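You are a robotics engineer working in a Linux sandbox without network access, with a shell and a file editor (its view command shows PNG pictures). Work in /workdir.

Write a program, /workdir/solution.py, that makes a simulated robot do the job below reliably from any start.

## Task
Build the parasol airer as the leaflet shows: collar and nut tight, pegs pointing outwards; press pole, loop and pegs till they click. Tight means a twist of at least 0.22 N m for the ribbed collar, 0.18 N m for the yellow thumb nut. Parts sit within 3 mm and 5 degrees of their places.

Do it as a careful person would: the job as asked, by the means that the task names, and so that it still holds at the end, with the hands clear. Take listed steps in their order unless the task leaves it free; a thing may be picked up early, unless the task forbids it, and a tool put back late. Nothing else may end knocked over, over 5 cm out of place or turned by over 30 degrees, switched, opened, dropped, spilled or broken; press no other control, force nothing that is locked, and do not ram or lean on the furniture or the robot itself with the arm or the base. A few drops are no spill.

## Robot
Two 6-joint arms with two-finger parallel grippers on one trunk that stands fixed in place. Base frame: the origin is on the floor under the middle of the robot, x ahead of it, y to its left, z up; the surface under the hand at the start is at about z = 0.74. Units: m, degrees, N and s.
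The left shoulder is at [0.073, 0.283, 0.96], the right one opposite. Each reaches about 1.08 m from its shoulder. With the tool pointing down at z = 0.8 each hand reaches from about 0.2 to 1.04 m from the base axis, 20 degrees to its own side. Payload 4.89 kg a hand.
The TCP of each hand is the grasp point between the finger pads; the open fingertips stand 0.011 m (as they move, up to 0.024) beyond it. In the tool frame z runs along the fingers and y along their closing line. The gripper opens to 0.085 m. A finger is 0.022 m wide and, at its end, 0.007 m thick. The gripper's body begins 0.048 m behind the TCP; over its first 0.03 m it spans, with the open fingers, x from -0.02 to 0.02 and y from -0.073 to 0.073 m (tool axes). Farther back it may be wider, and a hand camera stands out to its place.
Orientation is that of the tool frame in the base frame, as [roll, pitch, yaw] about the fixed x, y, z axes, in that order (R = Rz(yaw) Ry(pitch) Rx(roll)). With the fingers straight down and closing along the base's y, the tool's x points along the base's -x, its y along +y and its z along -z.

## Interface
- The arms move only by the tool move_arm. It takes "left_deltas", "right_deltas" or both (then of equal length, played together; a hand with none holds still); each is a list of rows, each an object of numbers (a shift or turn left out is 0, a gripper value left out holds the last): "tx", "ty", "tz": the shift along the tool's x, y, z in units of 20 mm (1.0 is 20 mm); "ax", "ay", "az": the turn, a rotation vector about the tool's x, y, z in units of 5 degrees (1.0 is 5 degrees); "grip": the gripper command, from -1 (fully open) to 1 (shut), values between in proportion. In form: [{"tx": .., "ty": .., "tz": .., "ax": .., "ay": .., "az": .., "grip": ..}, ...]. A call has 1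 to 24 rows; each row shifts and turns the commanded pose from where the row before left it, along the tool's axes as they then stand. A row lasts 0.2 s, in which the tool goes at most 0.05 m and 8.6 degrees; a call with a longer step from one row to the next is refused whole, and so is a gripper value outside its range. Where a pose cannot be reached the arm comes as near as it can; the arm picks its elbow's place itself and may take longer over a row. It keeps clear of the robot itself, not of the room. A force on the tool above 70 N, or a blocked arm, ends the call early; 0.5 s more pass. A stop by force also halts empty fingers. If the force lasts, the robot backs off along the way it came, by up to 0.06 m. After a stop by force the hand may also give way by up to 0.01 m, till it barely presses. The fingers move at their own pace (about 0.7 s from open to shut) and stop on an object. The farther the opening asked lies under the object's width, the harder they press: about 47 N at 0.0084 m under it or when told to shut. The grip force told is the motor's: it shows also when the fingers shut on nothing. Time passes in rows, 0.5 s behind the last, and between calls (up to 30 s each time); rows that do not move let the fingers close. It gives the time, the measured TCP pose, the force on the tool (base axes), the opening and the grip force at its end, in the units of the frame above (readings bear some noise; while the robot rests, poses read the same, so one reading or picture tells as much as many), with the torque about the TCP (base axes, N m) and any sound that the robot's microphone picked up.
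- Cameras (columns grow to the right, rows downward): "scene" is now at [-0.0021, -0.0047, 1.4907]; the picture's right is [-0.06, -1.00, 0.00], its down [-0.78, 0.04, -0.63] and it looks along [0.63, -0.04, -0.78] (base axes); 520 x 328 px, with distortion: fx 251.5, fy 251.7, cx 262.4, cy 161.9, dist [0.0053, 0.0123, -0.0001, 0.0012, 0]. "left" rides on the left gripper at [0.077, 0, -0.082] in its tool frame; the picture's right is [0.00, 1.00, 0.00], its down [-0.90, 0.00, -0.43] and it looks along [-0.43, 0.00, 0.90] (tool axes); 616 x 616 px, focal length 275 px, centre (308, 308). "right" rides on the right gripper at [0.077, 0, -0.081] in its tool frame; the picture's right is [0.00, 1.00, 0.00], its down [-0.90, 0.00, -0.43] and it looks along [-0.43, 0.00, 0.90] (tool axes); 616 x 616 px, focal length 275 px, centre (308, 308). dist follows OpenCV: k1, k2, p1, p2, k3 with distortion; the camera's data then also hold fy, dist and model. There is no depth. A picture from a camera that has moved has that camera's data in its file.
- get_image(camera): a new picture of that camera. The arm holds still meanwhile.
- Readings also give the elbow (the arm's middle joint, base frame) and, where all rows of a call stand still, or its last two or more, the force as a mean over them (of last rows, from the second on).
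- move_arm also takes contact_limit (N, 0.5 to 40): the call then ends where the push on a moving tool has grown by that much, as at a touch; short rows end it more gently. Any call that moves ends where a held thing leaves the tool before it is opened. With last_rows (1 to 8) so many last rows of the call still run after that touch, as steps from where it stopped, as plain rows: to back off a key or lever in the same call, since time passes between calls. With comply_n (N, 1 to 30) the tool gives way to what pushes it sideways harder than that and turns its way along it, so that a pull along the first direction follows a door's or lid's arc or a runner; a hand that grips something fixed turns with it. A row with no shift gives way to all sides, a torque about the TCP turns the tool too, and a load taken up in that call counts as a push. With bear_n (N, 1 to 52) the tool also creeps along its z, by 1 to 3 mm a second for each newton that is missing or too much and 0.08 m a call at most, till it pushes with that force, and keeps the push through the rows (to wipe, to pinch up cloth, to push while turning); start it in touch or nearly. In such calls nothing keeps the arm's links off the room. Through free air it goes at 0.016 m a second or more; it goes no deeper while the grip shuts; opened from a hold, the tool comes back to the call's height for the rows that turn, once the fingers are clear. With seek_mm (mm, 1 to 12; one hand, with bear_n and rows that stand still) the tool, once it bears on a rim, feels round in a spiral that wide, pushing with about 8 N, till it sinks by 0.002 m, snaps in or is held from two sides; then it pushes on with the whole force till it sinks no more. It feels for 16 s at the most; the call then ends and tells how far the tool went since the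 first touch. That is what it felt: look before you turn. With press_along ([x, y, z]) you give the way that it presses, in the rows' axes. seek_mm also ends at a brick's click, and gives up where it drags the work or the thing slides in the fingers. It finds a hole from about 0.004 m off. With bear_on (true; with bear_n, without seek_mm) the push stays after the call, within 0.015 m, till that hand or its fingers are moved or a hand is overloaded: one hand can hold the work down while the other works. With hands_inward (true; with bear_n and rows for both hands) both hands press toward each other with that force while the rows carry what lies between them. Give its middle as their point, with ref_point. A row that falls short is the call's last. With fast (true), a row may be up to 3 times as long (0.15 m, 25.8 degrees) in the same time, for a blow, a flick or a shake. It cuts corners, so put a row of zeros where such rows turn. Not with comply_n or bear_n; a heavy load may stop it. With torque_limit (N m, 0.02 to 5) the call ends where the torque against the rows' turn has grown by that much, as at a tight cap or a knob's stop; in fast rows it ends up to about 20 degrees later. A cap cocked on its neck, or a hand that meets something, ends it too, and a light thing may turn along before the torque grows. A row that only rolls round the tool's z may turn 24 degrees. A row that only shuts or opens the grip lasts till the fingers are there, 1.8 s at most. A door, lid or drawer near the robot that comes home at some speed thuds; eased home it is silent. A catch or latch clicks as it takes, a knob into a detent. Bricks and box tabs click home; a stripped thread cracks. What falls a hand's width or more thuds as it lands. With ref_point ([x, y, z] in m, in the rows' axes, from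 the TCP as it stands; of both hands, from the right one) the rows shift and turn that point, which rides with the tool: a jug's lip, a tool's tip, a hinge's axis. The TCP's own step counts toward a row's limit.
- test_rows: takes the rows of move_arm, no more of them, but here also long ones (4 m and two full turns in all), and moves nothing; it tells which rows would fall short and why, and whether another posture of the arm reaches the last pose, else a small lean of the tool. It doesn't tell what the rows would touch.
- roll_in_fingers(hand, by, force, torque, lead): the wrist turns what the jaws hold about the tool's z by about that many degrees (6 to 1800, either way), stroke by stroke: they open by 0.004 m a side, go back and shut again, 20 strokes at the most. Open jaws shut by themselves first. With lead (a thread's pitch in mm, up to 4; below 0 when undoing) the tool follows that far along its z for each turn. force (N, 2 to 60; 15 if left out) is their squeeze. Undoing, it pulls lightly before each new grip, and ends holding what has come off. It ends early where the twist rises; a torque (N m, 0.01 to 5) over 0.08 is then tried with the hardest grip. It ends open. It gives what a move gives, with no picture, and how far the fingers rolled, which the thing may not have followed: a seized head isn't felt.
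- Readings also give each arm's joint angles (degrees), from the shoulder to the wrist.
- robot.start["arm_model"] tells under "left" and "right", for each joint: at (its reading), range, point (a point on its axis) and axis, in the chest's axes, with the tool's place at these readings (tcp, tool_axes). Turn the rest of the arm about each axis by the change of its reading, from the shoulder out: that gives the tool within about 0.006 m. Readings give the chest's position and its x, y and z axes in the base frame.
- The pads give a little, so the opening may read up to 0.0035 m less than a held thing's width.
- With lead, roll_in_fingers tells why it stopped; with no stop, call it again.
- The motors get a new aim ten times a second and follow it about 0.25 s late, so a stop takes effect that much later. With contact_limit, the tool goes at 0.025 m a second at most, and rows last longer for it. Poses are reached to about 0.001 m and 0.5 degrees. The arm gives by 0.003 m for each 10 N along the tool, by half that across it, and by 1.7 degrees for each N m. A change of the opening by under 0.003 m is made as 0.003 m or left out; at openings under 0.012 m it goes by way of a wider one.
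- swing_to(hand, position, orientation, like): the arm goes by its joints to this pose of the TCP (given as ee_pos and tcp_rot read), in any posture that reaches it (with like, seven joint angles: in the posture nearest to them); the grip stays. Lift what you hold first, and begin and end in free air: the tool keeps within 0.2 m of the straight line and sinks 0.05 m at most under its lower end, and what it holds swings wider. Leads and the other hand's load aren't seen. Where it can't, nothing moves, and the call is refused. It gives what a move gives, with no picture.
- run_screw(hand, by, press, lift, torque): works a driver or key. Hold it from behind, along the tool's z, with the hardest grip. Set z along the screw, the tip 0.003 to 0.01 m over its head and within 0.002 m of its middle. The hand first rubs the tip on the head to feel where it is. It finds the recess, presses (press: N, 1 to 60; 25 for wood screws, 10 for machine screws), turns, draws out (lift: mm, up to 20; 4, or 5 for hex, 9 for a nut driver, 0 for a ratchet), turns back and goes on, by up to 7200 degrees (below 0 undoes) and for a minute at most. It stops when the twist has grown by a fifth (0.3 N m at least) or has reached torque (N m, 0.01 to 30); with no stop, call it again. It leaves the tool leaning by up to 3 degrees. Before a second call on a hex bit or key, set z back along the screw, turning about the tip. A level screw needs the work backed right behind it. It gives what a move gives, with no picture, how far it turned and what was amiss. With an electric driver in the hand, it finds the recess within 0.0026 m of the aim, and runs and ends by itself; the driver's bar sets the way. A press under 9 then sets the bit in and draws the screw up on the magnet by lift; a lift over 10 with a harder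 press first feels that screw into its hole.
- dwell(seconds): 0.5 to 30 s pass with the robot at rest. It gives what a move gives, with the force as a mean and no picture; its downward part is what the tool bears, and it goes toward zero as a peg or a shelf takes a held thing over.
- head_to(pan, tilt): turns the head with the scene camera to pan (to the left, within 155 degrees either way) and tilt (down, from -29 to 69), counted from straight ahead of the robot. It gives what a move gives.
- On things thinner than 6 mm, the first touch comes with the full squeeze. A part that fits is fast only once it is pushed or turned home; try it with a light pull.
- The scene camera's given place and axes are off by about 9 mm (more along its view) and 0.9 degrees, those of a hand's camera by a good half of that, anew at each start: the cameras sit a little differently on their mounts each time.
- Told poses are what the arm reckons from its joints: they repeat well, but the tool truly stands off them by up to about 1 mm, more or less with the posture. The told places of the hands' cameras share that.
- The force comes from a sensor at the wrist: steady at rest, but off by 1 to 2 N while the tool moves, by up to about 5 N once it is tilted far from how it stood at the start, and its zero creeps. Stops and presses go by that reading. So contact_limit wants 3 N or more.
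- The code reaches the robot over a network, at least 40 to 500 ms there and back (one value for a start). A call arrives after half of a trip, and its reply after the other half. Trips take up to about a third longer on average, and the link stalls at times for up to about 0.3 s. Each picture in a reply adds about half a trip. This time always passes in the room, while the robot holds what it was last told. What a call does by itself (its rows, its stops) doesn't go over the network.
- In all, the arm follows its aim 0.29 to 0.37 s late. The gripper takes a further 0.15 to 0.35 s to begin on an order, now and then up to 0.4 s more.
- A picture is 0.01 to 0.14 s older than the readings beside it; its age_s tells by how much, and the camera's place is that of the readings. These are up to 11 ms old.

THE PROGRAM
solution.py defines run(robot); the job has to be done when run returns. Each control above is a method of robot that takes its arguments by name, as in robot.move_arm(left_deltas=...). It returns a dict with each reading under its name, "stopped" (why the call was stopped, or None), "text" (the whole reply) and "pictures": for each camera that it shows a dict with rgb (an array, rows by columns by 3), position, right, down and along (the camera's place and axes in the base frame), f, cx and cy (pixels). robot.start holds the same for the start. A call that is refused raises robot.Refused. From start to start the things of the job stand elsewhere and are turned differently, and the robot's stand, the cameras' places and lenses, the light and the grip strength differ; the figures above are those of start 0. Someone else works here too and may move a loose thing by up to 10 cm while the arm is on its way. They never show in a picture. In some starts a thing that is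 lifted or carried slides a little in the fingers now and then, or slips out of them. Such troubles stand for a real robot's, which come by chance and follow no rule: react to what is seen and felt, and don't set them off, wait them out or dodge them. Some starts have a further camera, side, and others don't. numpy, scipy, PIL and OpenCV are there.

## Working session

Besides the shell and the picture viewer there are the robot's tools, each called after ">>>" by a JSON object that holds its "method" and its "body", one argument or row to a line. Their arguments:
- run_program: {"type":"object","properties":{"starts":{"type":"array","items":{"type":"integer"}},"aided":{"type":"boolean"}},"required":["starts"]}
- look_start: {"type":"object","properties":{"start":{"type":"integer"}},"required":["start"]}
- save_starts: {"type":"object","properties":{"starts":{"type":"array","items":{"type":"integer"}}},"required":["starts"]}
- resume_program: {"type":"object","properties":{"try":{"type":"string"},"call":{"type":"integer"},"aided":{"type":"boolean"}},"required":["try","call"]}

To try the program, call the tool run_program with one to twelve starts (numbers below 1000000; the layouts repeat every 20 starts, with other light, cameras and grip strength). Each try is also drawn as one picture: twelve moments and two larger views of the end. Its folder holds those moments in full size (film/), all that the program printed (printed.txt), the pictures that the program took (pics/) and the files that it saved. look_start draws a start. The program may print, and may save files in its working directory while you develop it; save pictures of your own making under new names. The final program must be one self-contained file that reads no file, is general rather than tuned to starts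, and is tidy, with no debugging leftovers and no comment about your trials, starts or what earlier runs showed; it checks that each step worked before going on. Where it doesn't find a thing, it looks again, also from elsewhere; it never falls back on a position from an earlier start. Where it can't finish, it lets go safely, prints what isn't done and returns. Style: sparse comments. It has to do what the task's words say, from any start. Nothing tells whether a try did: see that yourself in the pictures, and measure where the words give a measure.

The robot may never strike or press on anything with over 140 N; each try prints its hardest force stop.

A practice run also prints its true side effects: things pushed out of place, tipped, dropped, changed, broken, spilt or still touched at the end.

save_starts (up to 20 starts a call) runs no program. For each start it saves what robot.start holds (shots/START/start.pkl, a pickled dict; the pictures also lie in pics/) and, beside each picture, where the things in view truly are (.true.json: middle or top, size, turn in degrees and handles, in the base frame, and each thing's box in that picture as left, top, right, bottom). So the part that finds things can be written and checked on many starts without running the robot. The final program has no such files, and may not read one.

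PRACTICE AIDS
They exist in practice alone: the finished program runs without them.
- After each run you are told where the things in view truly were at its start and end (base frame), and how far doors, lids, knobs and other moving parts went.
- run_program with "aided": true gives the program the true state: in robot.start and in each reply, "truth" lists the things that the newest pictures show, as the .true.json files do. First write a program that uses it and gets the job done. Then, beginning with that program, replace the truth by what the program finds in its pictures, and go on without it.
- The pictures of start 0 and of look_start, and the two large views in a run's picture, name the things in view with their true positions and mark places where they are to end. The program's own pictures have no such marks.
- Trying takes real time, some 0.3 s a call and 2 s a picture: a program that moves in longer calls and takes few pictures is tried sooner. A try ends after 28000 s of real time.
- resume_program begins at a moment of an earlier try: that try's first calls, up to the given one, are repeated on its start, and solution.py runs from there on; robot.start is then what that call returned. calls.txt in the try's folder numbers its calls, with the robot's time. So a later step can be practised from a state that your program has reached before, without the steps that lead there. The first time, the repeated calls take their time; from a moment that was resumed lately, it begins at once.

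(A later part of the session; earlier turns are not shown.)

>>> {"method": "run_program", "body": {
  "starts": [9,0,17,19]
}}

```text
start 9: the program ran to its end; ended at 16 s after 18 calls; force stops 0; side effects: none; picture: runs/009_start9/film.png
truly, at the start (base frame, m): drip dish middle [0.62, -0.285, 0.758], turned -90.0 degrees; dish gasket middle [0.485, -0.335, 0.761], turned -90.0 degrees; slotted hub middle [0.509, -0.114, 0.76], turned -72.0 degrees; airer arm middle [0.625, 0.372, 0.77], turned 0.0 degrees; airer arm middle [0.625, 0.335, 0.77], turned 0.0 degrees; airer arm middle [0.422, 0.261, 0.755], turned 105.0 degrees; airer arm middle [0.625, 0.261, 0.77], turned 0.0 degrees; airer arm middle [0.625, 0.224, 0.77], turned 0.0 degrees; airer arm middle [0.666, 0.145, 0.756], turned 165.0 degrees; clamp disc middle [0.417, -0.24, 0.761], turned -90.0 degrees; ribbed collar middle [0.49, -0.245, 0.757], turned -90.0 degrees; six-sided pole middle [0.42, 0.007, 0.769], turned 97.0 degrees; clip-on peg middle [0.521, 0.229, 0.756], turned 164.0 degrees; clip-on peg middle [0.488, 0.362, 0.756], turned 67.0 degrees; clip-on peg middle [0.477, 0.298, 0.795], turned -180.0 degrees; clip-on peg middle [0.477, 0.26, 0.795], turned -180.0 degrees
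truly, at the end (base frame, m): drip dish middle [0.62, -0.285, 0.758], turned -90.0 degrees; dish gasket middle [0.485, -0.335, 0.761], turned -90.0 degrees; slotted hub middle [0.509, -0.114, 0.76], turned -72.0 degrees; airer arm middle [0.625, 0.372, 0.77], turned 0.0 degrees; airer arm middle [0.625, 0.335, 0.77], turned 0.0 degrees; airer arm middle [0.422, 0.261, 0.755], turned 105.0 degrees; airer arm middle [0.625, 0.261, 0.77], turned 0.0 degrees; airer arm middle [0.625, 0.224, 0.77], turned 0.0 degrees; airer arm middle [0.666, 0.145, 0.756], turned 165.0 degrees; clamp disc middle [0.417, -0.24, 0.761], turned -90.0 degrees; ribbed collar middle [0.49, -0.245, 0.757], turned -90.0 degrees; six-sided pole middle [0.42, 0.007, 0.769], turned 97.0 degrees; clip-on peg middle [0.521, 0.229, 0.756], turned 164.0 degrees; clip-on peg middle [0.488, 0.362, 0.756], turned 67.0 degrees; clip-on peg middle [0.477, 0.298, 0.795], turned -180.0 degrees; clip-on peg middle [0.477, 0.26, 0.795], turned -180.0 degrees
l p[590.1 271.1 973. ] e[ 0.2 -0.1 -0.4] 0.3 F[-1.0, -0.5, 1.1] M[0.07, -0.18, 0.01] gap 85.1/0 r p[ 588.9 -188.   973.7] e[ 0.1 -0.7 -0.1] 0.3 F[0.6, -0.2, 0.1] M[0.01, 0.09, -0.02] gap 85.1/0 ["left joints allow a turn about the tool's z of: [20.0, -320.0]", "right joints allow a turn about the tool's z of: [10.0, -330.0]"]
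#10 t10 n10 {'fast': True} l p[486.9 246.5 969.4] e[ 0.2  0.1 -0.1] 0.3 F[1.4, 0.2, -0.5] M[-0.03, 0.19, 0.01] gap 85.1/0 r p[ 486.9 -215.8  969.4] e[ 0.1 -0.4 -0.5] 0.2 F[-0.1, -0.4, 0.6] M[0.07, 0.01, 0.0] gap 85.1/0 ["left joints allow a turn about the tool's z of: [180.0, -170.0]", "right joints allow a turn about the tool's z of: [160.0, -180.0]"]
#13 t13 n6 {'fast': True} l p[534.  191.7 971.5] e[-0.3 -0.  -0.1] 0.2 F[-0.2, 0.5, 0.6] M[-0.1, -0.01, -0.02] gap 85.1/0 r p[ 536.2 -268.5  971.7] e[ 0.2  0.2 -0.3] 0.0 F[-0.4, -1.1, 0.3] M[0.12, -0.03, -0.02] gap 85.1/0 ["left joints allow a turn about the tool's z of: [260.0, -80.0]", "right joints allow a turn about the tool's z of: [250.0, -90.0]"]
#16 t15 n6 {'fast': True} l p[588.5 216.  973.5] e[ 0.2 -0.5  0.1] 0.1 F[-0.6, -0.7, 0.5] M[0.08, -0.11, -0.04] gap 85.1/0 r p[ 589.2 -241.6  973.9] e[-0.1  0.4  0.1] 0.2 F[-0.2, -0.7, -0.5] M[0.09, -0.01, -0.03] gap 85.1/0 ["left joints allow a turn about the tool's z of: [330.0, -20.0]", "right joints allow a turn about the tool's z of: [320.0, -30.0]"]
origin [0.59 0.01 0.75] -0.023321461854827995 [-0.14 -0.51 -0.65]
peg [-99.4 245.6  71.4] [   0.2    2.  -179.9] 0.47
peg [-99.4 283.5  71.4] [   0.1    2.1 -179.6] 0.47
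peg [-99.4 207.8  71.4] [   0.1    1.9 -179.4] 0.46
peg [-78.1 332.4  15.4] [81.  -0.1 67.1] 0.56
peg [-48.1 239.5  15.7] [ 80.8  -0.7 164.6] 0.54
peg [-188.6  204.2   17.8] [ 70.8   8.6 151.2] 0.44
arm [-15.2 250.6  18.9] [ 0.1 -0.2 -0. ] 0.71
arm [-15.3 213.6  19. ] [-0.3 -0.2 -0. ] 0.69
arm [-15.2 324.4  18.9] [ 1.1 -0.2 -0. ] 0.65
arm [-15.1 361.2  18.6] [ 0.3 -0.3 -0. ] 0.63
arm [133.1 119.7   9.6] [  1.7   4.6 164.5] 0.66
arm [-149.6  196.9    4.8] [ 91.7  -1.  105.4] 0.62
dish [  34.8 -294.     1.9] [-0.2 -0.1 44.9] 0.67
hub [ -75.8 -123.2    1.2] [  -0.1    0.2 -132.4] 0.65
disc [-167.9 -249.     8. ] [0.1 1.1 0. ] 0.59
nut [-169.7 -333.8    0.6] [  -0.4   -3.2 -129.5] 0.48
gasket [-100.  -343.9   10.7] [ 0.2 -0.4 -0. ] 0.60
collar [ -95.  -253.9    0.8] [ -0.2   0.  -76.8] 0.63
loop [  36.1 -126.7   11.8] [100.    1.3 -24.8] 0.70
pole [-160.9   95.4   -1.8] [-88.9 -14.  179.6] 0.30
== checkpoint survey call 18

start 0: the program ran to its end; ended at 18 s after 18 calls; force stops 0; side effects: none; picture: runs/009_start0/film.png
truly, at the start (base frame, m): drip dish middle [0.67, -0.335, 0.758], turned -90.0 degrees; dish gasket middle [0.535, -0.385, 0.761], turned -90.0 degrees; slotted hub middle [0.617, -0.216, 0.76], turned 10.0 degrees; airer arm middle [0.675, 0.322, 0.77], turned 0.0 degrees; airer arm middle [0.666, 0.29, 0.755], turned 88.0 degrees; airer arm middle [0.585, 0.235, 0.755], turned 93.0 degrees; airer arm middle [0.744, 0.22, 0.76], turned -1.0 degrees; airer arm middle [0.675, 0.174, 0.77], turned 0.0 degrees; airer arm middle [0.675, 0.137, 0.77], turned 0.0 degrees; clamp disc middle [0.467, -0.29, 0.761], turned -90.0 degrees; ribbed collar middle [0.54, -0.295, 0.757], turned -90.0 degrees; six-sided pole middle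 [0.47, -0.043, 0.769], turned 98.0 degrees; clip-on peg middle [0.465, 0.168, 0.756], turned 138.0 degrees; clip-on peg middle [0.472, 0.284, 0.756], turned -77.0 degrees; clip-on peg middle [0.453, 0.224, 0.756], turned 163.0 degrees; clip-on peg middle [0.527, 0.21, 0.795], turned -180.0 degrees
truly, at the end (base frame, m): drip dish middle [0.67, -0.335, 0.758], turned -90.0 degrees; dish gasket middle [0.535, -0.385, 0.761], turned -90.0 degrees; slotted hub middle [0.617, -0.216, 0.76], turned 10.0 degrees; airer arm middle [0.675, 0.322, 0.77], turned 0.0 degrees; airer arm middle [0.666, 0.29, 0.755], turned 88.0 degrees; airer arm middle [0.585, 0.235, 0.755], turned 93.0 degrees; airer arm middle [0.744, 0.22, 0.76], turned -1.0 degrees; airer arm middle [0.675, 0.174, 0.77], turned 0.0 degrees; airer arm middle [0.675, 0.137, 0.77], turned 0.0 degrees; clamp disc middle [0.467, -0.29, 0.761], turned -90.0 degrees; ribbed collar middle [0.54, -0.295, 0.757], turned -90.0 degrees; six-sided pole middle [0.47, -0.043, 0.769], turned 98.0 degrees; clip-on peg middle [0.465, 0.168, 0.756], turned 138.0 degrees; clip-on peg middle [0.472, 0.284, 0.756], turned -77.0 degrees; clip-on peg middle [0.453, 0.224, 0.756], turned 163.0 degrees; clip-on peg middle [0.527, 0.21, 0.795], turned -180.0 degrees
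ue} l p[665.3 206.9 973.1] e[ 0.  -0.1 -0.2] 0.4 F[-0.1, 0.0, -0.5] M[-0.03, -0.01, 0.01] gap 85.1/0 r p[ 663.6 -252.4  973.8] e[-0.   0.3 -0.1] 0.2 F[-0.1, 0.8, -0.7] M[-0.12, 0.0, 0.04] gap 85.1/0 ["left joints allow a turn about the tool's z of: [30.0, -310.0]", "right joints allow a turn about the tool's z of: [20.0, -320.0]"]
#10 t12 n10 {'fast': True} l p[560.9 181.1 969.7] e[-0.1  0.1  0.4] 0.0 F[-0.3, 0.6, 0.7] M[-0.08, 0.01, -0.03] gap 85.1/0 r p[ 562.1 -279.9  970. ] e[-0.   0.3 -0. ] 0.2 F[0.3, 0.2, -0.7] M[-0.01, 0.04, -0.03] gap 85.1/0 ["left joints allow a turn about the tool's z of: [180.0, -160.0]", "right joints allow a turn about the tool's z of: [170.0, -170.0]"]
#13 t14 n6 {'fast': True} l p[608.9 126.3 971.4] e[-0.6  0.4 -0. ] 0.0 F[-0.8, 0.8, 0.1] M[-0.11, -0.09, -0.04] gap 85.1/0 r p[ 611.1 -333.1  971.7] e[ 0.2  0.2 -0.4] 0.2 F[0.0, 0.3, 0.4] M[-0.05, 0.03, -0.03] gap 85.1/0 ["left joints allow a turn about the tool's z of: [270.0, -70.0]", "right joints allow a turn about the tool's z of: [260.0, -80.0]"]
#16 t17 n6 {'fast': True} l p[664.2 152.  973.1] e[ 0.   0.6 -0.2] 0.3 F[-0.4, -0.2, -0.5] M[0.02, -0.04, 0.0] gap 85.1/0 r p[ 663.6 -306.7  973.4] e[-0.3  0.3 -0.5] 0.2 F[-1.0, -0.2, 0.0] M[0.04, -0.15, -0.01] gap 85.1/0 ["left joints allow a turn about the tool's z of: [330.0, -10.0]", "right joints allow a turn about the tool's z of: [320.0, -20.0]"]
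origin [ 0.64 -0.04  0.75] 0.07744380066692325 [-0.15 -0.55 -0.21]
peg [-99.2 245.4  71.8] [  -0.1    2.  -179.4] 0.51
peg [-99.2 207.5  71.8] [  -0.1    2.  -179.7] 0.49
peg [-151.5  150.4   15.5] [ 81.1  -1.  -94.3] 0.53
peg [-188.6  327.    16.3] [ 81.1  -0.4 -76.9] 0.51
peg [-145.2  219.6   15.7] [ 81.   -0.1 138. ] 0.47
peg [-165.   284.4   15.9] [ 80.8   0.3 163. ] 0.46
arm [-15.4 213.5  19.3] [-0.2 -0.   0. ] 0.72
arm [-15.3 176.8  19.2] [ 0.  -0.  -0.1] 0.66
arm [-15.3 360.8  19.7] [ 0.7 -0.   0. ] 0.66
arm [-48.5 219.2   5.1] [90.  -1.  93.3] 0.73
arm [ 26.8 274.2   5.4] [90.5 -0.7 87.6] 0.58
arm [ 55.7 260.4  26.4] [ 0.5 17.6 -1.1] 0.63
dish [  34.8 -294.3    1.7] [-0.  -0.1 25.1] 0.73
hub [ -18.1 -175.6    1.2] [  0.3   0.1 -50. ] 0.71
disc [-167.7 -249.4    8.1] [-0.1  1.1 -0. ] 0.68
nut [-198.  -331.5    0.3] [ 2.3  3.7 61.7] 0.51
gasket [ -99.9 -344.2   10.7] [ 0.2 -0.2 -0. ] 0.63
collar [ -95.  -254.4    0.5] [ -0.5  -0.2 -95.9] 0.64
loop [-133.8 -163.6   10.7] [  97.6    1.5 -169.4] 0.66
pole [-159.6   98.1    5.4] [91.8 42.9  0.3] 0.30
== checkpoint survey call 18

start 17: the program ran to its end; ended at 14 s after 18 calls; force stops 0; side effects: none; picture: runs/009_start17/film.png
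truly, at the start (base frame, m): drip dish middle [0.673, -0.405, 0.758], turned -82.0 degrees; dish gasket middle [0.535, -0.435, 0.761], turned -90.0 degrees; slotted hub middle [0.494, -0.249, 0.76], turned -22.0 degrees; airer arm middle [0.675, 0.272, 0.77], turned 0.0 degrees; airer arm middle [0.675, 0.235, 0.77], turned 0.0 degrees; airer arm middle [0.675, 0.198, 0.77], turned 0.0 degrees; airer arm middle [0.675, 0.161, 0.77], turned 0.0 degrees; airer arm middle [0.675, 0.124, 0.77], turned 0.0 degrees; airer arm middle [0.603, 0.048, 0.755], turned 12.0 degrees; clamp disc middle [0.467, -0.34, 0.761], turned -90.0 degrees; ribbed collar middle [0.598, -0.244, 0.757], turned 92.0 degrees; six-sided pole middle [0.47, -0.093, 0.769], turned 97.0 degrees; clip-on peg middle [0.503, 0.259, 0.756], turned 25.0 degrees; clip-on peg middle [0.589, 0.241, 0.754], turned -160.0 degrees; clip-on peg middle [0.465, 0.176, 0.756], turned -130.0 degrees; clip-on peg middle [0.445, 0.245, 0.756], turned 177.0 degrees
truly, at the end (base frame, m): drip dish middle [0.673, -0.405, 0.758], turned -82.0 degrees; dish gasket middle [0.535, -0.435, 0.761], turned -90.0 degrees; slotted hub middle [0.494, -0.249, 0.76], turned -22.0 degrees; airer arm middle [0.675, 0.272, 0.77], turned 0.0 degrees; airer arm middle [0.675, 0.235, 0.77], turned 0.0 degrees; airer arm middle [0.675, 0.198, 0.77], turned 0.0 degrees; airer arm middle [0.675, 0.161, 0.77], turned 0.0 degrees; airer arm middle [0.675, 0.124, 0.77], turned 0.0 degrees; airer arm middle [0.603, 0.048, 0.755], turned 12.0 degrees; clamp disc middle [0.467, -0.34, 0.761], turned -90.0 degrees; ribbed collar middle [0.598, -0.244, 0.757], turned 92.0 degrees; six-sided pole middle [0.47, -0.093, 0.769], turned 97.0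 degrees; clip-on peg middle [0.503, 0.259, 0.756], turned 25.0 degrees; clip-on peg middle [0.589, 0.241, 0.754], turned -160.0 degrees; clip-on peg middle [0.465, 0.176, 0.756], turned -130.0 degrees; clip-on peg middle [0.445, 0.245, 0.756], turned 177.0 degrees
turn about the tool's z of: [90.0, -250.0]"]
#7 t7 n6 {'fast': True} l p[633.3 158.  973. ] e[ 0.3  0.3 -0.3] 0.2 F[-0.2, -0.2, -0.1] M[0.04, -0.04, 0.02] gap 85.1/0 r p[ 634.  -303.   974.6] e[ 0.1 -0.3  0.6] 0.1 F[-0.1, -0.1, -0.1] M[-0.01, 0.0, 0.0] gap 85.1/0 ["left joints allow a turn about the tool's z of: [30.0, -310.0]", "right joints allow a turn about the tool's z of: [20.0, -320.0]"]
#10 t10 n10 {'fast': True} l p[532.5 128.9 970. ] e[ 0.1 -0.2  0.5] 0.3 F[-0.1, 0.4, -0.7] M[-0.01, -0.07, -0.04] gap 85.1/0 r p[ 532.  -329.5  969.7] e[ 0.1  0.5 -0.4] 0.1 F[0.5, -0.3, -0.4] M[0.06, 0.05, 0.0] gap 85.1/0 ["left joints allow a turn about the tool's z of: [190.0, -150.0]", "right joints allow a turn about the tool's z of: [180.0, -170.0]"]
#13 t12 n6 {'fast': True} l p[581.9  77.  971.6] e[0.2 0.2 0.1] 0.3 F[0.2, -0.7, 0.2] M[0.09, 0.0, -0.01] gap 85.1/0 r p[ 580.6 -383.3  972.7] e[-0.1  0.2  0.5] 0.3 F[0.1, 0.3, -0.2] M[-0.04, 0.01, 0.0] gap 85.1/0 ["left joints allow a turn about the tool's z of: [270.0, -70.0]", "right joints allow a turn about the tool's z of: [260.0, -80.0]"]
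#16 t14 n6 {'fast': True} l p[634.5 103.6 973.4] e[ 0.4 -0.1  0.1] 0.3 F[0.4, -0.9, 0.7] M[0.12, 0.03, 0.0] gap 85.1/0 r p[ 633.9 -356.6  974.5] e[-0.   0.7  0.5] 0.2 F[-0.3, -0.3, -0.8] M[0.04, -0.03, -0.01] gap 85.1/0 ["left joints allow a turn about the tool's z of: [330.0, -10.0]", "right joints allow a turn about the tool's z of: [330.0, -20.0]"]
origin [ 0.64 -0.09  0.75] 0.04793354410983157 [-0.02 -0.72 -0.33]
peg [-42.4 357.8   7. ] [  80.2  -32.1 -159.1] 0.70
peg [-175.2  354.    17.3] [76.1  1.8 42. ] 0.62
peg [-129.7  320.8   16.1] [81.  -1.3 25. ] 0.57
peg [-182.2  288.8   15.7] [  80.9   -0.2 -129.1] 0.56
peg [-194.   180.9    6.5] [ 81.   -0.  179.9] 0.47
peg [-178.1  357.8   15.5] [ 80.3  -1.6 177.2] 0.52
arm [-15.3 213.4  19. ] [ 0.  -0.1 -0.1] 0.69
arm [-15.3 287.   19.3] [ 0.1 -0.1 -0. ] 0.67
arm [-15.3 250.3  19.1] [ 0.7 -0.1 -0. ] 0.67
arm [-15.3 324.   19.6] [ 1. -0.  0.] 0.65
arm [-15.2 360.7  19.6] [ 0.5 -0.   0. ] 0.65
arm [-86.3 127.9   4.3] [89.  -1.2 12.1] 0.67
dish [  37.9 -314.4    1.5] [-0.1 -0.1 11.5] 0.67
hub [-140.6 -158.9    1.2] [  -0.3    0.1 -142. ] 0.67
disc [-167.5 -249.6    7.9] [0.2 1.3 0. ] 0.63
nut [-175.7 -377.5   -1. ] [   3.5   -6.2 -161. ] 0.50
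gasket [ -99.7 -344.4   10.2] [ 1.1 -0.3 -0. ] 0.58
collar [ -36.9 -153.9    0.8] [-0.2 -0.4 85.7] 0.62
loop [  90.7 -146.4   11.7] [ 99.6   2.7 -75.3] 0.75
== checkpoint survey call 18

start 19: the program ran to its end; ended at 15 s after 18 calls; force stops 0; side effects: none; picture: runs/009_start19/film.png
truly, at the start (base frame, m): drip dish middle [0.783, -0.327, 0.758], turned -61.0 degrees; dish gasket middle [0.635, -0.385, 0.761], turned -90.0 degrees; slotted hub middle [0.575, -0.205, 0.76], turned -90.0 degrees; airer arm middle [0.775, 0.322, 0.77], turned 0.0 degrees; airer arm middle [0.775, 0.285, 0.77], turned 0.0 degrees; airer arm middle [0.775, 0.248, 0.77], turned 0.0 degrees; airer arm middle [0.775, 0.211, 0.77], turned 0.0 degrees; airer arm middle [0.571, 0.131, 0.755], turned 104.0 degrees; airer arm middle [0.803, 0.132, 0.77], turned -25.0 degrees; clamp disc middle [0.567, -0.29, 0.761], turned -90.0 degrees; ribbed collar middle [0.64, -0.295, 0.757], turned -90.0 degrees; six-sided pole middle [0.57, -0.043, 0.769], turned 97.0 degrees; clip-on peg middle [0.683, 0.275, 0.756], turned 177.0 degrees; clip-on peg middle [0.605, 0.272, 0.756], turned 154.0 degrees; clip-on peg middle [0.67, 0.201, 0.758], turned 70.0 degrees; clip-on peg middle [0.562, 0.309, 0.756], turned 15.0 degrees
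truly, at the end (base frame, m): drip dish middle [0.783, -0.327, 0.758], turned -61.0 degrees; dish gasket middle [0.635, -0.385, 0.761], turned -90.0 degrees; slotted hub middle [0.575, -0.205, 0.76], turned -90.0 degrees; airer arm middle [0.775, 0.322, 0.77], turned 0.0 degrees; airer arm middle [0.775, 0.285, 0.77], turned 0.0 degrees; airer arm middle [0.775, 0.248, 0.77], turned 0.0 degrees; airer arm middle [0.775, 0.211, 0.77], turned 0.0 degrees; airer arm middle [0.571, 0.131, 0.755], turned 104.0 degrees; airer arm middle [0.803, 0.132, 0.77], turned -25.0 degrees; clamp disc middle [0.567, -0.29, 0.761], turned -90.0 degrees; ribbed collar middle [0.64, -0.295, 0.757], turned -90.0 degrees; six-sided pole middle [0.57, -0.043, 0.769], turned 97.0 degrees; clip-on peg middle [0.683, 0.275, 0.756], turned 177.0 degrees; clip-on peg middle [0.605, 0.272, 0.756], turned 154.0 degrees; clip-on peg middle [0.67, 0.201, 0.758], turned 70.0 degrees; clip-on peg middle [0.562, 0.309, 0.756], turned 15.0 degrees
allow a turn about the tool's z of: [90.0, -260.0]"]
#7 t7 n6 {'fast': True} l p[730.1 187.3 972.6] e[-0.  -0.4 -0.2] 0.2 F[-0.9, -0.6, -0.6] M[0.09, -0.1, 0.0] gap 85.1/0 r p[ 728.6 -272.4  974.2] e[-0.2  0.3  0.3] 0.2 F[0.4, 0.4, 0.2] M[-0.06, 0.05, 0.0] gap 85.1/0 ["left joints allow a turn about the tool's z of: [30.0, -310.0]", "right joints allow a turn about the tool's z of: [20.0, -320.0]"]
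#10 t10 n10 {'fast': True} l p[626.3 160.6 969.7] e[0.6 0.3 0.8] 0.1 F[1.7, 0.0, -1.2] M[0.01, 0.17, 0.01] gap 85.1/0 r p[ 626.8 -299.9  969.8] e[-0.2  0.2 -0.3] 0.3 F[-0.3, 0.5, -0.1] M[-0.06, -0.05, -0.03] gap 85.1/0 ["left joints allow a turn about the tool's z of: [180.0, -160.0]", "right joints allow a turn about the tool's z of: [170.0, -170.0]"]
#13 t12 n6 {'fast': True} l p[675.2 105.  971.4] e[ 0.1 -0.4  0.4] 0.2 F[0.6, 0.2, 0.2] M[-0.03, 0.07, -0.02] gap 85.1/0 r p[ 675.9 -352.8  972.5] e[0.1 0.6 0.4] 0.0 F[-0.3, -0.7, -0.2] M[0.09, -0.04, -0.02] gap 85.1/0 ["left joints allow a turn about the tool's z of: [270.0, -80.0]", "right joints allow a turn about the tool's z of: [260.0, -80.0]"]
#16 t15 n6 {'fast': True} l p[729.3 131.8 973.2] e[-0.5  0.   0.4] 0.1 F[-0.1, -0.4, 0.1] M[0.07, -0.02, -0.03] gap 85.1/0 r p[ 729.1 -326.8  973.7] e[ 0.2  0.3 -0.2] 0.2 F[0.1, 0.0, 0.5] M[-0.03, 0.02, 0.0] gap 85.1/0 ["left joints allow a turn about the tool's z of: [330.0, -10.0]", "right joints allow a turn about the tool's z of: [320.0, -20.0]"]
origin [ 0.73 -0.04  0.75] -0.07682836507921431 [ 0.25 -0.33 -0.51]
peg [-41.4 338.5  16.3] [ 80.8  -1.8 177.8] 0.61
peg [-61.9 149.7  16.4] [  80.8   -0.1 -173.4] 0.57
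peg [-45.8 222.8  19.4] [75.9 -5.4 70.7] 0.54
peg [-109.7  329.2   16.3] [ 81.6   0.8 154.3] 0.54
peg [-175.4  322.    16.2] [80.9 -0.3 15.7] 0.52
peg [-54.1 370.4  15.8] [ 80.6  -0.1 124. ] 0.47
arm [-15.3 361.   19. ] [0.4 0.  0.1] 0.62
arm [-15.5 287.5  19.2] [ 0.9 -0.1  0. ] 0.61
arm [-15.3 324.2  19.3] [0.4 0.  0. ] 0.60
arm [-15.4 250.7  19.2] [ 0.5 -0.  -0. ] 0.59
arm [-151.7  117.     5.7] [ 92.6  -1.3 103.9] 0.61
arm [ 18.  195.8  18.3] [  0.4  -1.  -25.2] 0.66
dish [  48.2 -286.3    1.9] [ -0.1   0.1 117.6] 0.68
hub [-159.5 -164.7    1.5] [ -0.3   0.3 -90. ] 0.67
disc [-167.5 -249.5    8.4] [0.1 1.3 0. ] 0.63
nut [-203.7 -368.1    0.7] [  -1.9   -2.9 -128.4] 0.48
gasket [ -99.5 -344.4   11. ] [ 0.2 -0.6 -0. ] 0.57
collar [ -94.7 -254.3    0.9] [ 0.4  0.2 61.1] 0.64
loop [ 117.8 -141.5   12. ] [100.1   3.  -99.5] 0.72
== checkpoint survey call 18
```

```bash
cd /workdir; ls dev; wc -l dev/m*.py; ls runs
```

```text
base0.py
cal_1.pkl
cal_10.pkl
cal_11.pkl
cal_12.pkl
cal_13.pkl
cal_14.pkl
cal_15.pkl
cal_16.pkl
cal_2.pkl
cal_3.pkl
cal_4.pkl
cal_5.pkl
cal_6.pkl
cal_7.pkl
cal_8.pkl
cal_9.pkl
data.py
e1.py
e2.py
e3.py
e4.py
m1_geom.py
m2_shape.py
m3_parts.py
m4_see.py
m5_find.py
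m6_move.py
m7_survey.py
meas.py
mk.sh
mont.py
t_cal.py
t_dim2.py
t_dims.py
t_find.py
t_truecal.py
t_x.py
t_y.py
truecal.pkl
x_dev.py
x_simple.py
  163 dev/m1_geom.py
  150 dev/m2_shape.py
  118 dev/m3_parts.py
  261 dev/m4_see.py
  239 dev/m5_find.py
  223 dev/m6_move.py
   51 dev/m7_survey.py
   27 dev/meas.py
   10 dev/mont.py
 1242 total
002_start1
003_start0
004_start0
005_start0
006_start0
007_start1
007_start2
007_start3
007_start8
008_start10
008_start11
008_start12
008_start13
008_start14
008_start15
008_start16
008_start4
008_start5
008_start6
008_start7
008_start9
009_start0
009_start17
009_start19
009_start9
```

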